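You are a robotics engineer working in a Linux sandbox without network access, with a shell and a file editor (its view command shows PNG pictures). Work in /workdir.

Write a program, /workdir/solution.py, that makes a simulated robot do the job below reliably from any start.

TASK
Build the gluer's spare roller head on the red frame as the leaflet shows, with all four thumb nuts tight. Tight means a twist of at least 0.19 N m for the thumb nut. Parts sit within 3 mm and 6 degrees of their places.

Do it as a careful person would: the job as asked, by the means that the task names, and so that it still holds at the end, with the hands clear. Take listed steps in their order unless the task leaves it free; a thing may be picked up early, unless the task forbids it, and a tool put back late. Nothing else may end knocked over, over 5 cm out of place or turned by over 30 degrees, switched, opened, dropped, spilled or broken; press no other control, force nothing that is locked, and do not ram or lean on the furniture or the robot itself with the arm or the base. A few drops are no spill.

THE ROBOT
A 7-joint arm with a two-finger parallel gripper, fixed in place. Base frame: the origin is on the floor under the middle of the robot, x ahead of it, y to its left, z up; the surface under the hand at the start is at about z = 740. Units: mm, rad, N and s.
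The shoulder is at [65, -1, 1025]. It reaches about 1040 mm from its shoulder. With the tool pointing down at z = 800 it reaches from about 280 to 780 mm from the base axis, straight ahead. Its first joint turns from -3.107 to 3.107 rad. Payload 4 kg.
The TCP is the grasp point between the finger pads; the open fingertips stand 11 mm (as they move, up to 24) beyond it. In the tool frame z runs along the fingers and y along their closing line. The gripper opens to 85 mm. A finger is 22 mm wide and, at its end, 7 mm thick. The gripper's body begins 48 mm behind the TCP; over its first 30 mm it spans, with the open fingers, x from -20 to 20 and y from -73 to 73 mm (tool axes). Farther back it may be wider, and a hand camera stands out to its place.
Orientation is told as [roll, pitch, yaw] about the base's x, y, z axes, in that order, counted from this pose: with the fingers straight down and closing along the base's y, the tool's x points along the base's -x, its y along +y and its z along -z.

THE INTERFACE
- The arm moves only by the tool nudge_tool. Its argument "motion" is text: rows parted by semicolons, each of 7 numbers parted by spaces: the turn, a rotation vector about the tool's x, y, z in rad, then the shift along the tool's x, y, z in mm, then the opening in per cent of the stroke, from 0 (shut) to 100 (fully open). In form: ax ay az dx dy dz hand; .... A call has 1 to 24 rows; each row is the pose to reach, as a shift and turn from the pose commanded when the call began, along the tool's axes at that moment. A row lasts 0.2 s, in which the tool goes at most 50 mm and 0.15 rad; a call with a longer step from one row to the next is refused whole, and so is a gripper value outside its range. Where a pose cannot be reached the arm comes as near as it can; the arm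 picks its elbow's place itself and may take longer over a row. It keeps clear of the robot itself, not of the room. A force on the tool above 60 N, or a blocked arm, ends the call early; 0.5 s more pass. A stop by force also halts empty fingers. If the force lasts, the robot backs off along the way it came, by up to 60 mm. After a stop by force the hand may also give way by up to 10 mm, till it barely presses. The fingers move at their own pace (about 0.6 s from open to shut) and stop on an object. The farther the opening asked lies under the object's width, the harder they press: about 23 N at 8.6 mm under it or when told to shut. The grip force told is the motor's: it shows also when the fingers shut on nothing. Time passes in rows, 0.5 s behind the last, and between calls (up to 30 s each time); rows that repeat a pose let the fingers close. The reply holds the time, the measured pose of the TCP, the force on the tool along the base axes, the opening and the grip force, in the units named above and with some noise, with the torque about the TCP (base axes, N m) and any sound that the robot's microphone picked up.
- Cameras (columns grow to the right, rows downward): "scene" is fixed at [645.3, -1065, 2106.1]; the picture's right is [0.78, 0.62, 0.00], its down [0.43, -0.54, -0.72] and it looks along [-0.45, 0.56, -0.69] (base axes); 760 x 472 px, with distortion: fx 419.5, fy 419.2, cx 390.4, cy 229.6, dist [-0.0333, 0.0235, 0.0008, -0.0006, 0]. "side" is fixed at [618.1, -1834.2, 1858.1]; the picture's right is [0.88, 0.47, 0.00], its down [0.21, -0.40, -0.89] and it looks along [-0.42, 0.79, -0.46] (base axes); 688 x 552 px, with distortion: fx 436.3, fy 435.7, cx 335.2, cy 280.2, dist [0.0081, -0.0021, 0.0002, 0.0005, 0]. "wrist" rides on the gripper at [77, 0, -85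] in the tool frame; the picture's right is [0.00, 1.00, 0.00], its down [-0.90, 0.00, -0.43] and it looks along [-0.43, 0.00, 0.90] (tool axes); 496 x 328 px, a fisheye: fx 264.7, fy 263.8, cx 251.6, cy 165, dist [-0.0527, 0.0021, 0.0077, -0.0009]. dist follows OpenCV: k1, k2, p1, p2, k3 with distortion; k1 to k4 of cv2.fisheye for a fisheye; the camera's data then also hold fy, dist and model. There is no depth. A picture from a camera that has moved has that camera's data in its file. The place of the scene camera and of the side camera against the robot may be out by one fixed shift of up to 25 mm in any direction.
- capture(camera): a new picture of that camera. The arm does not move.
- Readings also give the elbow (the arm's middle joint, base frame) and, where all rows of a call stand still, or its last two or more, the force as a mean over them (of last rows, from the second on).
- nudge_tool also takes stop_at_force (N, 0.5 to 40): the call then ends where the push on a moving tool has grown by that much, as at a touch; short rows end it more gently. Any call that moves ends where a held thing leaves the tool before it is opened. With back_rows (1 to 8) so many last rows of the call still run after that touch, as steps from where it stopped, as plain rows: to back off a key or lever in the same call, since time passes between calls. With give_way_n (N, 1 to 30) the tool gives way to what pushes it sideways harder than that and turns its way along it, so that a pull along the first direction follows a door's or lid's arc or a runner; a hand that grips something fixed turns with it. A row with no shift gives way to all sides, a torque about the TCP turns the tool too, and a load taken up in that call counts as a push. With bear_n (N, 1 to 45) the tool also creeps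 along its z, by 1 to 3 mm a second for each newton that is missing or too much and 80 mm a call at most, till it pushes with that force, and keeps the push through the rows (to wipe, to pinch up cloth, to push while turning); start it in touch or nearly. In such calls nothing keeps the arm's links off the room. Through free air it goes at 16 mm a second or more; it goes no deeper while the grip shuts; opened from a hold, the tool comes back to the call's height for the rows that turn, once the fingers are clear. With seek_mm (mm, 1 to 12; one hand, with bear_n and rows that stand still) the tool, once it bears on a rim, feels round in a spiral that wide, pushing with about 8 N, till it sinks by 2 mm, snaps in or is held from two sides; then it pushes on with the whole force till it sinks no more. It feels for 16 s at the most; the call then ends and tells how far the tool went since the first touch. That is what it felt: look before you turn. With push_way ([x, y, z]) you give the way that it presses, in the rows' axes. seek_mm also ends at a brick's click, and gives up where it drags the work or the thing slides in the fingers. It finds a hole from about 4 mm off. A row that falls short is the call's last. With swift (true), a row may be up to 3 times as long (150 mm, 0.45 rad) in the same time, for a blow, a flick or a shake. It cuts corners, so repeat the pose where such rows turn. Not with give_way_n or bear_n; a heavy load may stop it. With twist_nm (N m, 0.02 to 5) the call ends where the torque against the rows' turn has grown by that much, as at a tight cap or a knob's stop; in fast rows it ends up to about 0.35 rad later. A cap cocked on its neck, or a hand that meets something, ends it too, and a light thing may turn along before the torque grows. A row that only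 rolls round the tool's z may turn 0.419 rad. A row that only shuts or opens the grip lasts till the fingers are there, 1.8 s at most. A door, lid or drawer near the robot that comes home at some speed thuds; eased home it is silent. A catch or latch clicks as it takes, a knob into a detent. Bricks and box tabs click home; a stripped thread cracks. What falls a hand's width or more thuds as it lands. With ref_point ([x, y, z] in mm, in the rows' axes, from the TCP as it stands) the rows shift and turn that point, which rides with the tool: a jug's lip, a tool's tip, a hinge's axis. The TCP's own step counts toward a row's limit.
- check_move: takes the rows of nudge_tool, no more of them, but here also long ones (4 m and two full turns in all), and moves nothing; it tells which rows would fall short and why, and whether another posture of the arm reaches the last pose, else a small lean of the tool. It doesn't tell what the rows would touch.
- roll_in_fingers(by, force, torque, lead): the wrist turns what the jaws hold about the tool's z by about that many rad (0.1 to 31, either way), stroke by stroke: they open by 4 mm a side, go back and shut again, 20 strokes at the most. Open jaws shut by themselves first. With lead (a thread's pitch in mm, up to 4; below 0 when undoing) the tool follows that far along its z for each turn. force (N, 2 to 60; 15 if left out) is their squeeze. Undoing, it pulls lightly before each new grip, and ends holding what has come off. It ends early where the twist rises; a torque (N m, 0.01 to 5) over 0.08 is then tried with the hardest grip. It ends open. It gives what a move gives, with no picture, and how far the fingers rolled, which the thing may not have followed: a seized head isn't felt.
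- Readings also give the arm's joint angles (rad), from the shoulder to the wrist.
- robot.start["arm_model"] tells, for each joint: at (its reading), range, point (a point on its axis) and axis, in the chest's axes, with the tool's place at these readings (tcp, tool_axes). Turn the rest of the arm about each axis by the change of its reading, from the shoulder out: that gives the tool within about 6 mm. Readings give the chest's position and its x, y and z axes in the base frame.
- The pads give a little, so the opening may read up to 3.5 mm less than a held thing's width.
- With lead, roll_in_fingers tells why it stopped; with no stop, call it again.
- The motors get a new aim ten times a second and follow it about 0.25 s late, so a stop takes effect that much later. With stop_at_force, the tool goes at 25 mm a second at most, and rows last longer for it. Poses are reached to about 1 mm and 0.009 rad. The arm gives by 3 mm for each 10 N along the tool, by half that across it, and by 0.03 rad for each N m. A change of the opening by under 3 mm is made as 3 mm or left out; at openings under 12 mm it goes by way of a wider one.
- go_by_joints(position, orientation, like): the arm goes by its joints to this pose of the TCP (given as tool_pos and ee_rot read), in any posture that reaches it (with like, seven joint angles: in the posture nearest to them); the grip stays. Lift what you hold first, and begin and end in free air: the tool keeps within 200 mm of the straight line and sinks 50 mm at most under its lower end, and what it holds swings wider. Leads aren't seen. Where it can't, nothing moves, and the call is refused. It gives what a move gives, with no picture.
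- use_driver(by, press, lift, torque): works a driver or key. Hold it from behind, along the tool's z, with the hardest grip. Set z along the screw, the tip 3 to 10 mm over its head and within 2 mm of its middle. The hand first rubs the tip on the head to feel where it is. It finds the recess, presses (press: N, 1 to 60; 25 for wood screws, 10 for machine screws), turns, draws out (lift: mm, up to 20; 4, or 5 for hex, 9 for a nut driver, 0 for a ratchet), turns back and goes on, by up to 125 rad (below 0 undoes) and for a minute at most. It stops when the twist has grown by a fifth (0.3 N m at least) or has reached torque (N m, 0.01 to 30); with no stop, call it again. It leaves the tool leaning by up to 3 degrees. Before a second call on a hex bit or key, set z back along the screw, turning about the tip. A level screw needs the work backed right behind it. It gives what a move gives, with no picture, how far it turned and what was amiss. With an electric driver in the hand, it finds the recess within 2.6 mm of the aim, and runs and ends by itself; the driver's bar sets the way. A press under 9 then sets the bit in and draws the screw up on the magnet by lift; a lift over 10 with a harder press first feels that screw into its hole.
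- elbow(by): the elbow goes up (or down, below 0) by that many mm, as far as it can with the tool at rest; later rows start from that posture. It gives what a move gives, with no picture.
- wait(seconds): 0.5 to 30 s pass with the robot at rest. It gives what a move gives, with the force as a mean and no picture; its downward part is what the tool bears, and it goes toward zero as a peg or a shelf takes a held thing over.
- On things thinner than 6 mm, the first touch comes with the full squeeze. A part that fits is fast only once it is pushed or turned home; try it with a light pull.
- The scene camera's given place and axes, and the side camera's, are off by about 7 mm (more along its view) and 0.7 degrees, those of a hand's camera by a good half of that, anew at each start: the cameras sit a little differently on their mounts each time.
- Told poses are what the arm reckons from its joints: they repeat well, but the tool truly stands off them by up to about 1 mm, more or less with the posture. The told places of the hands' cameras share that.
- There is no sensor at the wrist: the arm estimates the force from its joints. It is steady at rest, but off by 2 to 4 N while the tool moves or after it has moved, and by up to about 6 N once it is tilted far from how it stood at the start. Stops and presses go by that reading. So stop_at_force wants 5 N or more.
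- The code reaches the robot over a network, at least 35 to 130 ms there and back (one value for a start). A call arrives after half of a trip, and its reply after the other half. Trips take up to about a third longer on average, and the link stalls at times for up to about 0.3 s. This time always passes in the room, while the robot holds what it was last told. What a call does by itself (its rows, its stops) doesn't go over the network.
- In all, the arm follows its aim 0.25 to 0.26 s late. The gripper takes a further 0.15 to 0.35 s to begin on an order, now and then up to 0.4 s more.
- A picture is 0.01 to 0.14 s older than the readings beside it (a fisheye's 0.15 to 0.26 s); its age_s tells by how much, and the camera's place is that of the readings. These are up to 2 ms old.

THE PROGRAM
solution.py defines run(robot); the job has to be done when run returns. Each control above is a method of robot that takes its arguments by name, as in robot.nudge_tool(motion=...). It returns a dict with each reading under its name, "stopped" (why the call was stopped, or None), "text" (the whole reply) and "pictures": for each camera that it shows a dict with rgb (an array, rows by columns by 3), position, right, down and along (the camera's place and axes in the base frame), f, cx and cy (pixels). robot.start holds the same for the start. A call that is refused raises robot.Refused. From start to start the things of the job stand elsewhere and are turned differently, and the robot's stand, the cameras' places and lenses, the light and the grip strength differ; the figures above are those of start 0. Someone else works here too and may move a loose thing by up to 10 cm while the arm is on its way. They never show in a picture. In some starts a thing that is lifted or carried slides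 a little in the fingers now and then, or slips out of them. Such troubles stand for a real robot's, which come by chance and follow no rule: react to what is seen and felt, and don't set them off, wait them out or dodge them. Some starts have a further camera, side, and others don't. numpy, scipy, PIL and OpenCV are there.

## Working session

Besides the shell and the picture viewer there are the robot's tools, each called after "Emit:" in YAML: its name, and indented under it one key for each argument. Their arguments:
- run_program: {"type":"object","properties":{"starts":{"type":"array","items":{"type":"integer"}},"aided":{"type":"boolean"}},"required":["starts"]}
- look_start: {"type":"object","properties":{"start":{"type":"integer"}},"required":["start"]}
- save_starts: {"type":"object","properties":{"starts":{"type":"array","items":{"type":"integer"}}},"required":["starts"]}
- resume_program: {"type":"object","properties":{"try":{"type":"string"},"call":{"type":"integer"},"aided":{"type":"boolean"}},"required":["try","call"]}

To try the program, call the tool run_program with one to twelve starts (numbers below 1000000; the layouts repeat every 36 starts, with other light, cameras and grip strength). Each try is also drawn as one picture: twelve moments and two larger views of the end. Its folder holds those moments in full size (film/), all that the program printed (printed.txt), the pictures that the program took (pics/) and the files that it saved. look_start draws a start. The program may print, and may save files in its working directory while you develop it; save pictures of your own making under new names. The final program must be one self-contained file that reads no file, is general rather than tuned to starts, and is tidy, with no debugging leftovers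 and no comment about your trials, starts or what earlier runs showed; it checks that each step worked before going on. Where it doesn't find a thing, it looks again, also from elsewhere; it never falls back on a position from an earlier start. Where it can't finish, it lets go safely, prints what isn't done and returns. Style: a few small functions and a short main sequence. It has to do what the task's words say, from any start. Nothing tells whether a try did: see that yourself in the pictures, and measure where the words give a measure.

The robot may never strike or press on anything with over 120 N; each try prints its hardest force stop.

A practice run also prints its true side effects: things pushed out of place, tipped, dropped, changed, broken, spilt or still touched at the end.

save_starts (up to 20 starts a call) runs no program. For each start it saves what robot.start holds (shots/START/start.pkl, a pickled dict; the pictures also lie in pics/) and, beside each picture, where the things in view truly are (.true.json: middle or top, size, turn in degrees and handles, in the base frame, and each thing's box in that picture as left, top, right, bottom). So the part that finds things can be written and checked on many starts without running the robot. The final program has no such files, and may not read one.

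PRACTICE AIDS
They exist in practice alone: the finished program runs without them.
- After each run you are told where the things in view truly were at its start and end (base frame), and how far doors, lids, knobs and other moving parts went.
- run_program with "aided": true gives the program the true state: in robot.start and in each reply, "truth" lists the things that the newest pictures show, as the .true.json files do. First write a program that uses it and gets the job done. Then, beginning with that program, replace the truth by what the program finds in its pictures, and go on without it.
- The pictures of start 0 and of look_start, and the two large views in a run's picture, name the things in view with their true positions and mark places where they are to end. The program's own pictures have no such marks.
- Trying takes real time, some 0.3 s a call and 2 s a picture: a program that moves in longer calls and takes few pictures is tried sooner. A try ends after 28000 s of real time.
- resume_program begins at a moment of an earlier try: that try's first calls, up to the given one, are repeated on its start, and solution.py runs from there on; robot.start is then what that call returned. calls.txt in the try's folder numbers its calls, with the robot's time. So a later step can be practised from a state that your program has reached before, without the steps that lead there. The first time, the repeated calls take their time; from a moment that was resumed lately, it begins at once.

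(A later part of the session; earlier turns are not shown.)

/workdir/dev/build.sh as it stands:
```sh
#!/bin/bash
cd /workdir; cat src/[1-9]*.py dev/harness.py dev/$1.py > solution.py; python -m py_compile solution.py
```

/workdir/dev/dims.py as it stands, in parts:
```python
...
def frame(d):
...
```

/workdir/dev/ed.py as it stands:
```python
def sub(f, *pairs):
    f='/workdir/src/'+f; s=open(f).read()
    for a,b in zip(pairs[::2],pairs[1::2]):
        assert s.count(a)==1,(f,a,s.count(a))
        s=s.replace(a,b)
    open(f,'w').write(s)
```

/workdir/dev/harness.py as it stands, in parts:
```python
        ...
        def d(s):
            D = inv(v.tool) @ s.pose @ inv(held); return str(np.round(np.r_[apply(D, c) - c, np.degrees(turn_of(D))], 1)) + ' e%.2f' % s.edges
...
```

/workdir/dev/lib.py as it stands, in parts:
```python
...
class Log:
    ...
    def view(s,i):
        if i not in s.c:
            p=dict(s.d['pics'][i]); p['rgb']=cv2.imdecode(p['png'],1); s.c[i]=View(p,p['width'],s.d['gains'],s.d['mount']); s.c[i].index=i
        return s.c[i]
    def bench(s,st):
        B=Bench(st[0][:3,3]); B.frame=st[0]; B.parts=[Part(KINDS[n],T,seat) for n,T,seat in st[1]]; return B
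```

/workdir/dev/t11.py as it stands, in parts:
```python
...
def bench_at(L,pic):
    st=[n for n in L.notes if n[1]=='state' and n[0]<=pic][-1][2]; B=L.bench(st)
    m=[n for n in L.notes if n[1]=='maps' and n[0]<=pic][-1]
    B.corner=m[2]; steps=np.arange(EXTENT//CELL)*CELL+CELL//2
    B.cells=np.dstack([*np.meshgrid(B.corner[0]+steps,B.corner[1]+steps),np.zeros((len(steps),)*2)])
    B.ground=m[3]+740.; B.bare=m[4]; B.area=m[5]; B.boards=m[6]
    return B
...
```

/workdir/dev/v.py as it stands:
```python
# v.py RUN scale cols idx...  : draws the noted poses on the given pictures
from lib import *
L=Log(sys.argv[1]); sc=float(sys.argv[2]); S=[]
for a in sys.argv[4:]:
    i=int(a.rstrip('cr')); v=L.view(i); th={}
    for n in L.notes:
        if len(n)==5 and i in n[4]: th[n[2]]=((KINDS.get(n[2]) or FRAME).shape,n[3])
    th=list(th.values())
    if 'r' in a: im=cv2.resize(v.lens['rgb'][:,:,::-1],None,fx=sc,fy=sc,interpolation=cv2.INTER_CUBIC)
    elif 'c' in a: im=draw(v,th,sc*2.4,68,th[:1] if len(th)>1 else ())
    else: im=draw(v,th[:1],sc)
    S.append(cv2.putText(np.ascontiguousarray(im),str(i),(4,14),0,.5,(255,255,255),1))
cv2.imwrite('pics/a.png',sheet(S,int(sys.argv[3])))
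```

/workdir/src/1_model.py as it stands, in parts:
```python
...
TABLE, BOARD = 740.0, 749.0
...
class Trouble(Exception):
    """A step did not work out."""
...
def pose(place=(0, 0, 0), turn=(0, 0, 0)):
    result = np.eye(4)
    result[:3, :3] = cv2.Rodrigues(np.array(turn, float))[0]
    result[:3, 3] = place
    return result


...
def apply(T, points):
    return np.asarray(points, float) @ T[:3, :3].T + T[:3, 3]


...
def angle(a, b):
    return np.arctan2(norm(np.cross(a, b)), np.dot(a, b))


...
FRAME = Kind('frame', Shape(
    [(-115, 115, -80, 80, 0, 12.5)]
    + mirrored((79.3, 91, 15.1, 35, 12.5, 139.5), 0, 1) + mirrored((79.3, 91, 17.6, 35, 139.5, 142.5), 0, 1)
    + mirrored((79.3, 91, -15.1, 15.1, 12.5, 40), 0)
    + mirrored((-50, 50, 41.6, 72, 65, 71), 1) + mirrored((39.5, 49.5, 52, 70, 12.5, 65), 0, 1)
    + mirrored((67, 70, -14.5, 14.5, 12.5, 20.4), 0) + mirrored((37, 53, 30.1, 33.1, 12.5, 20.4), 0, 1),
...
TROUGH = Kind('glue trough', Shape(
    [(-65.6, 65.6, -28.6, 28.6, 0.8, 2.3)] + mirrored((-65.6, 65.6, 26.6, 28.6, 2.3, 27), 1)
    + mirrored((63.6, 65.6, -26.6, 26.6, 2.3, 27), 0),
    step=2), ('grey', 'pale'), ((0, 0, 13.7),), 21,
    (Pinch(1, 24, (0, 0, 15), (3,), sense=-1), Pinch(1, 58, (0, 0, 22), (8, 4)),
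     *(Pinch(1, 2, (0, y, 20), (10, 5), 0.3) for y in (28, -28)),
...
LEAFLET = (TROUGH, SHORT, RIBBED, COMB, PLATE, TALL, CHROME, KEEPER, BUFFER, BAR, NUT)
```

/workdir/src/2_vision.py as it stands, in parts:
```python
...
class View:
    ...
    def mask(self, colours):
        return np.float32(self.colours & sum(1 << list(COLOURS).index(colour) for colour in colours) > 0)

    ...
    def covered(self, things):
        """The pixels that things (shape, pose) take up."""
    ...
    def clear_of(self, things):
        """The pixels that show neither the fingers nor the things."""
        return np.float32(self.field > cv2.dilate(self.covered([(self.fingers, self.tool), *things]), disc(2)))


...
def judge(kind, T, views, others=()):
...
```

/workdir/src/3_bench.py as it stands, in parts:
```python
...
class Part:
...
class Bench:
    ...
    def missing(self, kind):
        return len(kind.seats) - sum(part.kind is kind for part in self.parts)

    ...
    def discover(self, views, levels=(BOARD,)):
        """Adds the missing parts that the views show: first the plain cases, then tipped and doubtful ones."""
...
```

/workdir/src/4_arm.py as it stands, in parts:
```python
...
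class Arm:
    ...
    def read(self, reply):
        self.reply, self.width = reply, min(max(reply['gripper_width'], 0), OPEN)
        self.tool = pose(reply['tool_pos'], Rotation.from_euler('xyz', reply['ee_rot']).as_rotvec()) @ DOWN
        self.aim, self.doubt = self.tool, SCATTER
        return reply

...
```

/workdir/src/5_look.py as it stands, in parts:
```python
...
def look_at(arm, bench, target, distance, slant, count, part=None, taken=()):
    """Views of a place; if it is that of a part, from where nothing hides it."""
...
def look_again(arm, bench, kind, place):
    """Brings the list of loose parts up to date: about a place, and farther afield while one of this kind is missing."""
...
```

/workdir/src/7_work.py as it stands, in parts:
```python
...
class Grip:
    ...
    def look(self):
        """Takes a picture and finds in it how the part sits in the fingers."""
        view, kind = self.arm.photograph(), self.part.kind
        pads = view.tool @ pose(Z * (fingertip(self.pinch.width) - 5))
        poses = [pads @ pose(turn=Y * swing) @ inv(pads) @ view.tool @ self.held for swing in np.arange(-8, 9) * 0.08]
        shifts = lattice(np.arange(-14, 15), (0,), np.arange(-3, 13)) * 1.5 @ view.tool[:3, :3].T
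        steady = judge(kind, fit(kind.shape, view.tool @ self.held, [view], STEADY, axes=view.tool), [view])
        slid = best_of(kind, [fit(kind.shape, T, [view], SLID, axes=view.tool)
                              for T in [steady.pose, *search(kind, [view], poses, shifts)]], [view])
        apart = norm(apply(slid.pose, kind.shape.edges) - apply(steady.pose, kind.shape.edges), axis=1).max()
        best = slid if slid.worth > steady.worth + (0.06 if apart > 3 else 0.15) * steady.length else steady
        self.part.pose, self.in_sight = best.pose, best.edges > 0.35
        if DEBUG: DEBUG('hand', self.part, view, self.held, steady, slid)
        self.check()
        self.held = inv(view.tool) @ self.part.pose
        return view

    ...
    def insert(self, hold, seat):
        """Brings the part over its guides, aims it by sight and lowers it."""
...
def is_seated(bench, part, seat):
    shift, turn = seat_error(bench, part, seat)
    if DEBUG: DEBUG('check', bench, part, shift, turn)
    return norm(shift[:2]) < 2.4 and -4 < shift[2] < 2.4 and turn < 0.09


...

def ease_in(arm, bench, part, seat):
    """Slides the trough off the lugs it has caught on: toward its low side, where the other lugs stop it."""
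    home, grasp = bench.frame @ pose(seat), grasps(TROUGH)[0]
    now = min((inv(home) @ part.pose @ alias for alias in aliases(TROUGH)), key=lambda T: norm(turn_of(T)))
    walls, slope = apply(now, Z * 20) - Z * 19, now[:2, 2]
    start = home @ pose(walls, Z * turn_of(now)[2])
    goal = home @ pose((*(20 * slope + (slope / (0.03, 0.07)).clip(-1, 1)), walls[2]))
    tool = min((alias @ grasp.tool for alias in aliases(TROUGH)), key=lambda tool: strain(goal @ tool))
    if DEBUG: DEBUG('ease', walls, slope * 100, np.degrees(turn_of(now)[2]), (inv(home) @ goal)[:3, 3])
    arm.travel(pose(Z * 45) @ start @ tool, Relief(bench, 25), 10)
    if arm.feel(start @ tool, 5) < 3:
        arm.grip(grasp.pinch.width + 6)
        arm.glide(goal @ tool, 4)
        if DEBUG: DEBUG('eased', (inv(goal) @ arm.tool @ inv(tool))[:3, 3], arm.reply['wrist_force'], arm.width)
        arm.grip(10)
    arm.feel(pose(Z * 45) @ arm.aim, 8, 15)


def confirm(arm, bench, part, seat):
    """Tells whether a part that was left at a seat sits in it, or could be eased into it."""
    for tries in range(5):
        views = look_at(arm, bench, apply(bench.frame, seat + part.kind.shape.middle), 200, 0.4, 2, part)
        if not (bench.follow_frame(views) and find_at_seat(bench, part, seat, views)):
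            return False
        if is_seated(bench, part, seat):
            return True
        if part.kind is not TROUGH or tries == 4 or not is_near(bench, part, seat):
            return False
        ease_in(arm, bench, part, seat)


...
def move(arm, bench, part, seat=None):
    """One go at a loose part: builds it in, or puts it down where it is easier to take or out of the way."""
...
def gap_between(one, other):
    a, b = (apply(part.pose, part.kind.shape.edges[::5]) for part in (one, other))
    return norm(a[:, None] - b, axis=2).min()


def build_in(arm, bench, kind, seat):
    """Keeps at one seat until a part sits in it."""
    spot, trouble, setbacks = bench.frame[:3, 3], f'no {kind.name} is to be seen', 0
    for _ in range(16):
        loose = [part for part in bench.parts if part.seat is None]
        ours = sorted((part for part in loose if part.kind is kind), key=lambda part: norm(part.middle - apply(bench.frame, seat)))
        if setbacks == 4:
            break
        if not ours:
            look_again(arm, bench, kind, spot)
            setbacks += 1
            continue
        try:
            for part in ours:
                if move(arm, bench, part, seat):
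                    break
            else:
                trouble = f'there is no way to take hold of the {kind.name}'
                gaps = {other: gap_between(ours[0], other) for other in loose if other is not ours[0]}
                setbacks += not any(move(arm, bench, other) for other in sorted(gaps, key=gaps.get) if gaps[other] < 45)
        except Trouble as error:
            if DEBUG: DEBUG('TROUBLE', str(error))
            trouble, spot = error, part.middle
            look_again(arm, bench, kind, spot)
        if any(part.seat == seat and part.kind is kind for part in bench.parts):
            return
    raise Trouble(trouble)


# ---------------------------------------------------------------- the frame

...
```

```bash
cd /workdir && python - <<'E'
import sys; sys.path.insert(0,'dev')
from ed import sub
sub('7_work.py','def ease_in(arm, bench, part, seat):','def ease_in(arm, bench, part, seat, excess):',
'(20 * slope + (slope / (0.03, 0.07)).clip(-1, 1))','(20 * slope + excess * (slope / (0.03, 0.07)).clip(-1, 1))',
'''    for tries in range(5):
        views = look_at(arm, bench, apply(bench.frame, seat''','''    for excess in (1.8, 2.1, 2.4, 2.7, 3, 3, None):
        views = look_at(arm, bench, apply(bench.frame, seat''',
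'or tries == 4 or','or not excess or','ease_in(arm, bench, part, seat)\n','ease_in(arm, bench, part, seat, excess)\n',
'-4 < shift[2] < 2.4','-4 < shift[2] < 1.6')
E
cat dev/t11.py; grep -n -B3 -A8 "TROUBLE" runs/021_start19/log.txt | tail -40 | cut -c1-160; grep -n -A4 "TROUBLE" runs/021_start7/log.txt | cut -c1-160 | tail -30;  tail -12 runs/021_start18/log.txt | cut -c1-160
```

```text
from lib import *
def bench_at(L,pic):
    st=[n for n in L.notes if n[1]=='state' and n[0]<=pic][-1][2]; B=L.bench(st)
    m=[n for n in L.notes if n[1]=='maps' and n[0]<=pic][-1]
    B.corner=m[2]; steps=np.arange(EXTENT//CELL)*CELL+CELL//2
    B.cells=np.dstack([*np.meshgrid(B.corner[0]+steps,B.corner[1]+steps),np.zeros((len(steps),)*2)])
    B.ground=m[3]+740.; B.bare=m[4]; B.area=m[5]; B.boards=m[6]
    return B
if __name__=='__main__':
    L=Log('013_start4'); B=bench_at(L,22)
    p=[p for p in B.parts if p.kind is TROUGH][0]
    p.pose=[n for n in L.notes if n[1]=='inspect'][0][3]
    R=[Relief(B,m,p) for m in (0,2,4)]
    S=lying(p,R,[])
    print(len(S.grasps))
    for i,g in enumerate(S.grasps):
        if np.isfinite(S.costs[i].min()): print(g.pinch.width,g.pinch.middle,np.round(np.degrees(angle(g.tool[:3,2],-Z))),np.round(g.tool[:3,3]),S.costs[i].min().round(2),S.hold(i).cost)
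    for pin in TROUGH.pinches: print(pin.width,pin.middle,sorted({round(np.degrees(angle(g.tool[:3,2],-Z))) for g in S.grasps if g.pinch is pin}))
119-p69 == feed plate [402. 730. 752.] tilt 5 merit 0.78 t 1112.7
120-p69 plan w44 o58 lean37 c0.5 > w44 o52 lean40 c0.6 at [416. 389. 811.] tip [55.  0. 11.] True
121-p69 grip 7.59 58.5 0.8
122:p69 TROUBLE the fingers got no grip on the feed plate
123-p72 again missing [] 223 MB 148 cpu
124-p75 == feed plate [398. 831. 748.] tilt 0 merit 0.79 t 1166.7
125-p75 plan w44 o58 lean40 c0.6 > w44 o58 lean40 c0.8 at [312. 352. 740.] tip [-47.   0.  11.] False
126-p75 grip 1.13 44.1 31.6
127-p76 hand [-0.3  0.3  0.   0.   0.  -0. ] e0.70
128-p79 == feed plate [313. 351. 748.] tilt 0 merit 0.79 t 1230.5
129-p79 plan w4 o18 lean0 c0.0 > w4 o12 lean0 c0.2 at [416. 389. 811.] tip [-53.  -7.   8.] True
130-p79 grip 0.47 3.9 29.5
--
179-p114 plan w21 o35 lean0 c0.0 > w21 o29 lean0 c0.0 at [393. 486. 850.] tip [0. 0. 6.] True
180-p114 grip 1.43 20.7 31.5
181-p114 travel tool_pos: [321.9, 550.6, 955.1] / wrist_force: [-2.6, 0.5, 1.1] / ft_torque: [-0.06, -0.47, -0.08] / gripper_width: 0.0 / gripper_force: 25.4 / 
182:p114 TROUBLE the keeper block is not in the fingers
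183-p117 again missing ['keeper block'] 249 MB 200 cpu
184-p121 frame [ 0.1 -0.1  0.1 -0. ] e0.55 l7283
185-p129 again missing ['keeper block'] 300 MB 212 cpu
186-p129 again missing ['keeper block'] 300 MB 217 cpu
187-p137 again missing ['keeper block'] 335 MB 231 cpu
188-p140 again missing ['keeper block'] 335 MB 232 cpu
189-p144 frame [0.2 0.1 0.  0. ] e0.55 l7269
190-p152 again missing ['keeper block'] 335 MB 243 cpu
91-p89 again missing ['tall bearing block'] 260 MB 185 cpu
--
132:p103 TROUBLE the tall bearing block does not go into its place
133-p103 again missing ['tall bearing block'] 298 MB 203 cpu
134-p107 frame [ 2.2 -1.9  0.  -0.9] e0.56 l8143
135-p115 again missing ['tall bearing block'] 298 MB 211 cpu
136-p115 again missing [] 298 MB 220 cpu
--
138:p118 TROUBLE the tall bearing block is not where it was
139-p121 again missing ['tall bearing block'] 298 MB 228 cpu
140-p125 frame [-0.   0.1 -0.   0. ] e0.55 l8125
141-p133 again missing ['tall bearing block'] 298 MB 237 cpu
142-p133 again missing [] 298 MB 251 cpu
--
213:p183 TROUBLE the green buffer is not in the fingers
214-p186 again missing [] 298 MB 300 cpu
215-p189 == green buffer [589. 122. 759.] tilt 90 merit 0.84 t 2201.7
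216-p189 plan w20 o34 lean30 c0.3 > w20 o28 lean60 c1.4 at [498. 280. 864.] tip [-0. -1. 14.] True
217-p189 grip 0.85 18.3 35.4
--
264:p219 TROUBLE the thumb nut is not in the fingers
265-p222 again missing [] 301 MB 324 cpu
266-p225 == thumb nut [636. 122. 757.] tilt 0 merit 0.76 t 2786.6
267-p225 plan w24 o38 lean0 c0.0 > w24 o32 lean0 c0.7 at [344. 202. 899.] tip [0. 0. 5.] True
268-p225 grip 20.57 38.1 0.0
269:p225 TROUBLE the fingers got no grip on the thumb nut
270-p228 again missing [] 301 MB 327 cpu
271-p231 == thumb nut [636. 122. 758.] tilt 0 merit 0.73 t 2844.3
272-p231 plan w24 o38 lean0 c0.2 > w24 o32 lean0 c0.7 at [344. 202. 899.] tip [0. 0. 5.] True
273-p231 grip 0.44 24.5 34.9
p42 TROUBLE the glue trough is not in the fingers
p45 again missing ['glue trough'] 224 MB 101 cpu
p53 frame [ 0.2 -0.1 -0.3 -0.1] e0.55 l28564
p61 again missing ['glue trough'] 270 MB 111 cpu
p61 again missing ['glue trough'] 270 MB 138 cpu
p69 again missing ['glue trough'] 306 MB 142 cpu
p72 again missing ['glue trough'] 306 MB 145 cpu
p80 frame [-0. -0. -0.  0.] e0.56 l28564
p88 again missing ['glue trough'] 306 MB 154 cpu
p88 again missing ['glue trough'] 306 MB 181 cpu
p96 again missing ['glue trough'] 314 MB 186 cpu
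p96 end 314 MB 186 cpu
```

```bash
cd /workdir && cat > dev/t31.py <<'E'
# t31.py RUN PIC from to low|high KINDPREFIX : offline search for a lost part
from t11 import *
np.set_printoptions(precision=2,suppress=True,linewidth=200)
run,pic,a,b=sys.argv[1],*map(int,sys.argv[2:5]); L=Log(run); B=bench_at(L,pic)
levels=np.arange(BOARD,790,7) if sys.argv[5]=='low' else np.arange(BOARD,900,7)
print('missing',[k.name for k in LEAFLET if B.missing(k)])
def DEBUG(tag,*a):
    if tag=='discover' and a[2]: print(a[0].name,a[1],[(np.round(apply(s.pose,a[0].shape.middle)).tolist(),round(s.merit,2)) for s in a[2][:4]])
V=[L.view(i) for i in range(a,b)]; t=time.time(); n=len(B.parts)
B.discover(V,levels); print('time',time.time()-t)
for p in B.parts[n:]: print('FOUND',p.kind.name,p.middle,apply(inv(B.frame),p.middle),np.degrees(angle(p.pose[:3,2],Z)))
E
cd dev; (python t31.py 021_start19 117 114 117 low; python t31.py 021_start19 117 129 137 low) > /tmp/a1 2>&1 & cd /workdir/dev;  (python t31.py 021_start7 81 77 89 high;  python t31.py 021_start7 103 103 115 high) >/tmp/a2 2>&1 &  cd /workdir/dev; python t31.py 021_start18 45 45 61 high > /tmp/a3 2>&1; wait; cat /tmp/a1 /tmp/a2 /tmp/a3; sed -n '80,92p' ../runs/021_start7/log.txt | cut -c1-140; nproc
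```

```text
missing ['keeper block']
time 2.2312939167022705
FOUND keeper block [299.74 569.08 787.25] [-209.66   -9.04   47.42] 0.4515555195720601
missing ['keeper block']
time 10.580700397491455
missing ['tall bearing block']
time 47.92956733703613
FOUND tall bearing block [389.89 194.03 826.63] [55.63  4.56 86.7 ] 76.85606599659508
missing ['tall bearing block']
time 14.81450080871582
FOUND tall bearing block [394.69 173.53 821.39] [62.86 23.79 81.44] 22.69963597464413
missing ['glue trough']
time 57.66531300544739
p72 frame [-0.2  0.2  0.1  0.3] e0.55 l1900
p72 lowered 0.84 13.0
p74 frame [ 0.1 -0.6 -0.2 -0.2] e0.57 l4177
p74 check shift 0.9 tilt 0.6 [0.5 0.2 0.7] e0.72 l1699
p77 == tall bearing block [634. -39. 773.] tilt 0 merit 0.68 t 887.5
p77 plan w21 o35 lean0 c0.0 > w21 o29 lean0 c0.5 at [363. 180. 802.] tip [ 0.  0. 23.] True
p77 grip 0.19 20.8 34.2
p77 TROUBLE the tall bearing block is not in the fingers
p77 again missing ['tall bearing block'] 222 MB 125 cpu
p81 frame [ 0.1 -0.1 -0.  -0.3] e0.57 l8052
p89 again missing ['tall bearing block'] 260 MB 134 cpu
p89 again missing ['tall bearing block'] 260 MB 185 cpu
p97 again missing ['tall bearing block'] 298 MB 196 cpu
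2
```

```bash
cd /workdir && sed -n '1,200p' runs/021_start18/log.txt | grep -v probe | cut -c1-150 | tail -42 | head -32; python dev/v.py 021_start18 0.9 3 41r 46r 48r 54r 57r 60r
```

```text
p24 lowered 0.29 11.02
p26 frame [ 0.   0.3 -0.2 -0.1] e0.59 l7458
p26 check shift 3.0 tilt 3.3 [ 0.5 -0.2  3. ] e0.71 l2999
p29 == glue trough [462. 294. 771.] tilt 3 merit 0.70 t 266.1
p29 check shift 3.2 tilt 3.3 [ 0.7 -0.3  3.2] e1.00 l0
p29 plan w24 o10 lean0 c0.5 > w24 o16 lean0 c0.5 at [462. 295. 754.] tip [ 0.  0. 12.] True
p29 grip 1.46 30.0 0.1
p30 hand [-0.7  0.4 -0.  -0.   0.  -0. ] e0.38 SLID [-2.2 -0.  -4.4  0.1 -6.9 -0.1] e0.54
p30 frame [-0.  -0.2  0.2  0.2] e0.52 l1560
p30 headroom 3.15
p30 TROUBLE the glue trough has shifted too far in the fingers
p30 again missing [] 224 MB 76 cpu
p33 == glue trough [462. 295. 770.] tilt 3 merit 0.70 t 323.3
p33 check shift 2.5 tilt 3.0 [ 0.5 -0.1  2.5] e1.00 l0
p33 plan w24 o10 lean0 c0.5 > w24 o16 lean0 c0.5 at [462. 295. 754.] tip [ 0.  0. 12.] True
p33 grip 0.57 30.0 0.0
p34 hand [-0.4  0.  -0.  -0.   0.   0. ] e0.42
p34 frame [-0.2  0.3 -0.1 -0.2] e0.53 l1361
p35 hand [ 0.1 -0.  -0.  -0.   0.   0. ] e0.43
p35 frame [-0.1 -0.7  0.   0.1] e0.54 l3072
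p35 lowered 4.14 11.28
p37 frame [ 0.5  0.8  0.  -0. ] e0.55 l7472
p37 check shift 7.1 tilt 0.2 [-0.3 -1.6  6.9] e0.55 l3176
p40 == glue trough [459. 293. 771.] tilt 6 merit 0.71 t 525.3
p40 check shift 4.7 tilt 6.4 [-0.6 -3.6  3.1] e1.00 l0
p40 plan w24 o10 lean0 c0.5 > w24 o16 lean0 c0.5 at [462. 295. 754.] tip [ 0.  0. 12.] True
p40 grip 0.86 29.5 0.1
p41 hand [ 0.2  0.9  0.  -0.   0.   0. ] e0.37
p41 frame [-0.3  0.  -0.1  0. ] e0.58 l1272
p42 hand [ 0.3 -0.1  0.  -0.   0.   0. ] e0.32
p42 TROUBLE the glue trough is not in the fingers
p45 again missing ['glue trough'] 224 MB 101 cpu
```

View /workdir/pics/a.png

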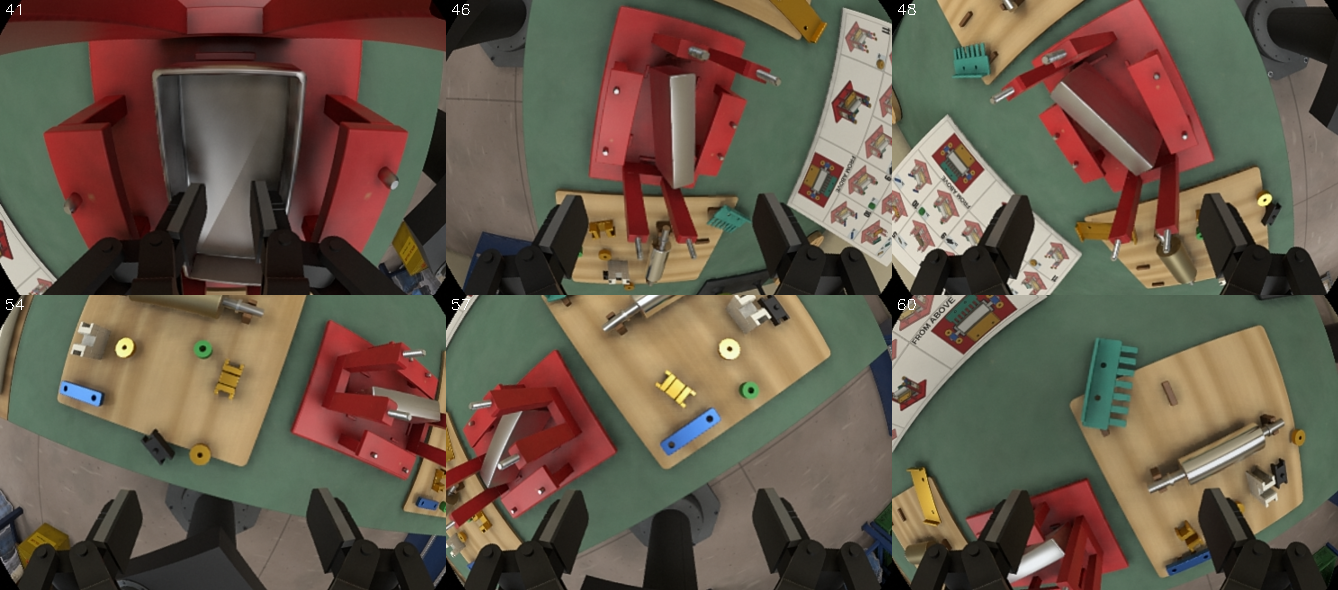

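```bash
cd /workdir && cat > dev/t32.py <<'E'
from t11 import *
for run in sys.argv[1:]:
    L=Log(run); out=[]
    for n in L.notes:
        if n[1]=='hand' and n[2]=='glue trough':
            v=L.view(n[4][0]); w=L.d['pics'][v.index]['width']
            if 20<w<40:
                s=judge(TROUGH,n[3],[v]); body=v.covered([(TROUGH.shape,n[3])])*v.clear_of(())
                out.append('%d:e%.2f f%.2f r%.2f'%(v.index,s.edges,s.fill,(body*v.mask(('red','mat','wood'))).sum()/body.sum()))
    print(run,' | '.join(out))
E
cd dev; python t32.py $(ls ../runs | grep 021_); grep -n -B6 -A3 TROUBLE ../runs/021_start11/log.txt | cut -c1-200 | head -30
```

```text
021_start10 22:e0.71 f0.77 r0.00 | 23:e0.64 f0.66 r0.01 | 29:e0.49 f0.87 r0.00 | 30:e0.47 f0.73 r0.01 | 36:e0.43 f0.74 r0.00 | 37:e0.47 f0.69 r0.03 | 38:e0.46 f0.68 r0.03 | 44:e0.46 f0.82 r0.00 | 45:e0.44 f0.77 r0.00
021_start13 22:e0.72 f0.74 r0.00 | 23:e0.67 f0.67 r0.00 | 29:e0.47 f0.81 r0.00 | 30:e0.46 f0.73 r0.00 | 36:e0.48 f0.80 r0.00 | 37:e0.47 f0.73 r0.00 | 43:e0.45 f0.83 r0.00 | 44:e0.43 f0.71 r0.01 | 50:e0.45 f0.79 r0.00 | 51:e0.43 f0.73 r0.00
021_start17 22:e0.59 f0.75 r0.01 | 23:e0.55 f0.62 r0.04
021_start18 22:e0.55 f0.66 r0.00 | 23:e0.59 f0.61 r0.01 | 29:e0.54 f0.66 r0.00 | 33:e0.42 f0.64 r0.01 | 34:e0.43 f0.56 r0.02 | 40:e0.37 f0.66 r0.02 | 41:e0.32 f0.52 r0.04
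021_start19 22:e0.75 f0.43 r0.01 | 23:e0.67 f0.35 r0.03 | 24:e0.57 f0.43 r0.03 | 25:e0.65 f0.56 r0.00 | 26:e0.70 f0.73 r0.00
021_start2 
021_start5 22:e0.66 f0.82 r0.00 | 23:e0.61 f0.78 r0.01 | 29:e0.64 f0.77 r0.00 | 30:e0.60 f0.71 r0.02 | 36:e0.47 f0.90 r0.00 | 37:e0.63 f0.82 r0.00 | 38:e0.73 f0.83 r0.00 | 39:e0.73 f0.83 r0.00 | 45:e0.44 f0.81 r0.00 | 46:e0.40 f0.69 r0.00 | 52:e0.44 f0.80 r0.00 | 53:e0.40 f0.76 r0.00 | 59:e0.44 f0.78 r0.00 | 60:e0.44 f0.75 r0.00
021_start6 22:e0.66 f0.85 r0.00 | 23:e0.65 f0.77 r0.01
021_start7 22:e0.64 f0.85 r0.00 | 23:e0.62 f0.79 r0.03 | 29:e0.73 f0.89 r0.00 | 30:e0.67 f0.79 r0.01
021_start9 22:e0.78 f0.80 r0.02 | 23:e0.70 f0.71 r0.07grep: ../runs/021_start11/log.txt: No such file or directory
```

```bash
cd /workdir && python - <<'E'
import sys; sys.path.insert(0,'dev')
from ed import sub
sub('7_work.py','best.pose, best.edges > 0.35','best.pose, min(best.edges, best.fill) > 0.25')
s=open('src/7_work.py').read()
a=s.index('def build_in('); b=s.index('# ---------------------------------------------------------------- the frame')
s=s[:a]+'''def make_room(arm, bench, part):
    """Moves one of a part's neighbours out of the way; tells whether it could."""
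    gaps = {other: gap_between(part, other) for other in bench.parts if other.seat is None and other is not part}
    return any(move(arm, bench, other) for other in sorted(gaps, key=gaps.get) if gaps[other] < 45)


def build_in(arm, bench, kind, seat):
    """Keeps at one seat until a part sits in it."""
    spot, trouble, setbacks, unsure = bench.frame[:3, 3], f'no {kind.name} is to be seen', 0, False
    for _ in range(20):
        ours = [part for part in bench.parts if part.kind is kind and part.seat is None]
        ours.sort(key=lambda part: norm(part.middle - apply(bench.frame, seat)))
        try:
            if unsure or not ours:
                setbacks, unsure = setbacks + (not unsure), False
                look_again(arm, bench, kind, spot)
                continue
            for part in ours:
                if move(arm, bench, part, seat):
                    break
            else:
                trouble = f'there is no way to take hold of the {kind.name}'
                setbacks += not make_room(arm, bench, ours[0])
        except Trouble as error:
            if DEBUG: DEBUG('TROUBLE', str(error))
            trouble, spot, unsure = error, part.middle if ours else spot, True
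        if any(part.seat == seat and part.kind is kind for part in bench.parts):
            return
        if setbacks > 3:
            break
    raise Trouble(trouble)


'''+s[b:]
open('src/7_work.py','w').write(s)
E
grep -n "def build_in" -A32 src/7_work.py | head -5
```

```text
325:def build_in(arm, bench, kind, seat):
326-    """Keeps at one seat until a part sits in it."""
327-    spot, trouble, setbacks, unsure = bench.frame[:3, 3], f'no {kind.name} is to be seen', 0, False
328-    for _ in range(20):
329-        ours = [part for part in bench.parts if part.kind is kind and part.seat is None]
```

```bash
cd /workdir && python - <<'E'
import sys; sys.path.insert(0,'dev')
from ed import sub
sub('7_work.py','''                continue
            for part in ours:
                if move(arm, bench, part, seat):
                    break
            else:
                trouble = f'there is no way to take hold of the {kind.name}'
                setbacks += not make_room(arm, bench, ours[0])
''','''            elif not any(move(arm, bench, part := one, seat) for one in ours):
                trouble = f'there is no way to take hold of the {kind.name}'
                setbacks += not make_room(arm, bench, ours[0])
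''','''trouble, spot, unsure = error, part.middle if ours else spot, True''','''trouble, unsure = error, True''',
'''    spot, trouble, setbacks, unsure = bench.frame[:3, 3], f'no {kind.name} is to be seen', 0, False
''','''    part, trouble, setbacks, unsure = Part(FRAME, bench.frame), f'no {kind.name} is to be seen', 0, False
''','look_again(arm, bench, kind, spot)','look_again(arm, bench, kind, part.middle)',
'''        ours = [part for part in bench.parts if part.kind is kind and part.seat is None]
        ours.sort(key=lambda part: norm(part.middle - apply(bench.frame, seat)))''','''        ours = [one for one in bench.parts if one.kind is kind and one.seat is None]
        ours.sort(key=lambda one: norm(one.middle - apply(bench.frame, seat)))''',
'''        if any(part.seat == seat and part.kind is kind for part in bench.parts):
            return''','''        if part.seat == seat:
            return''')
E
sed -n '/^def build_in/,/^# ---/p' src/7_work.py; python --version; : > dev/none.py; dev/build.sh none; rm -rf runs/*/pics; df -h . | tail -1
```

```text
def build_in(arm, bench, kind, seat):
    """Keeps at one seat until a part sits in it."""
    part, trouble, setbacks, unsure = Part(FRAME, bench.frame), f'no {kind.name} is to be seen', 0, False
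    for _ in range(20):
        ours = [one for one in bench.parts if one.kind is kind and one.seat is None]
        ours.sort(key=lambda one: norm(one.middle - apply(bench.frame, seat)))
        try:
            if unsure or not ours:
                setbacks, unsure = setbacks + (not unsure), False
                look_again(arm, bench, kind, part.middle)
            elif not any(move(arm, bench, part := one, seat) for one in ours):
                trouble = f'there is no way to take hold of the {kind.name}'
                setbacks += not make_room(arm, bench, ours[0])
        except Trouble as error:
            if DEBUG: DEBUG('TROUBLE', str(error))
            trouble, unsure = error, True
        if part.seat == seat:
            return
        if setbacks > 3:
            break
    raise Trouble(trouble)


# ---------------------------------------------------------------- the frame
Python 3.13.15
/dev/vda        252G  3.0G   79G   4% /
```

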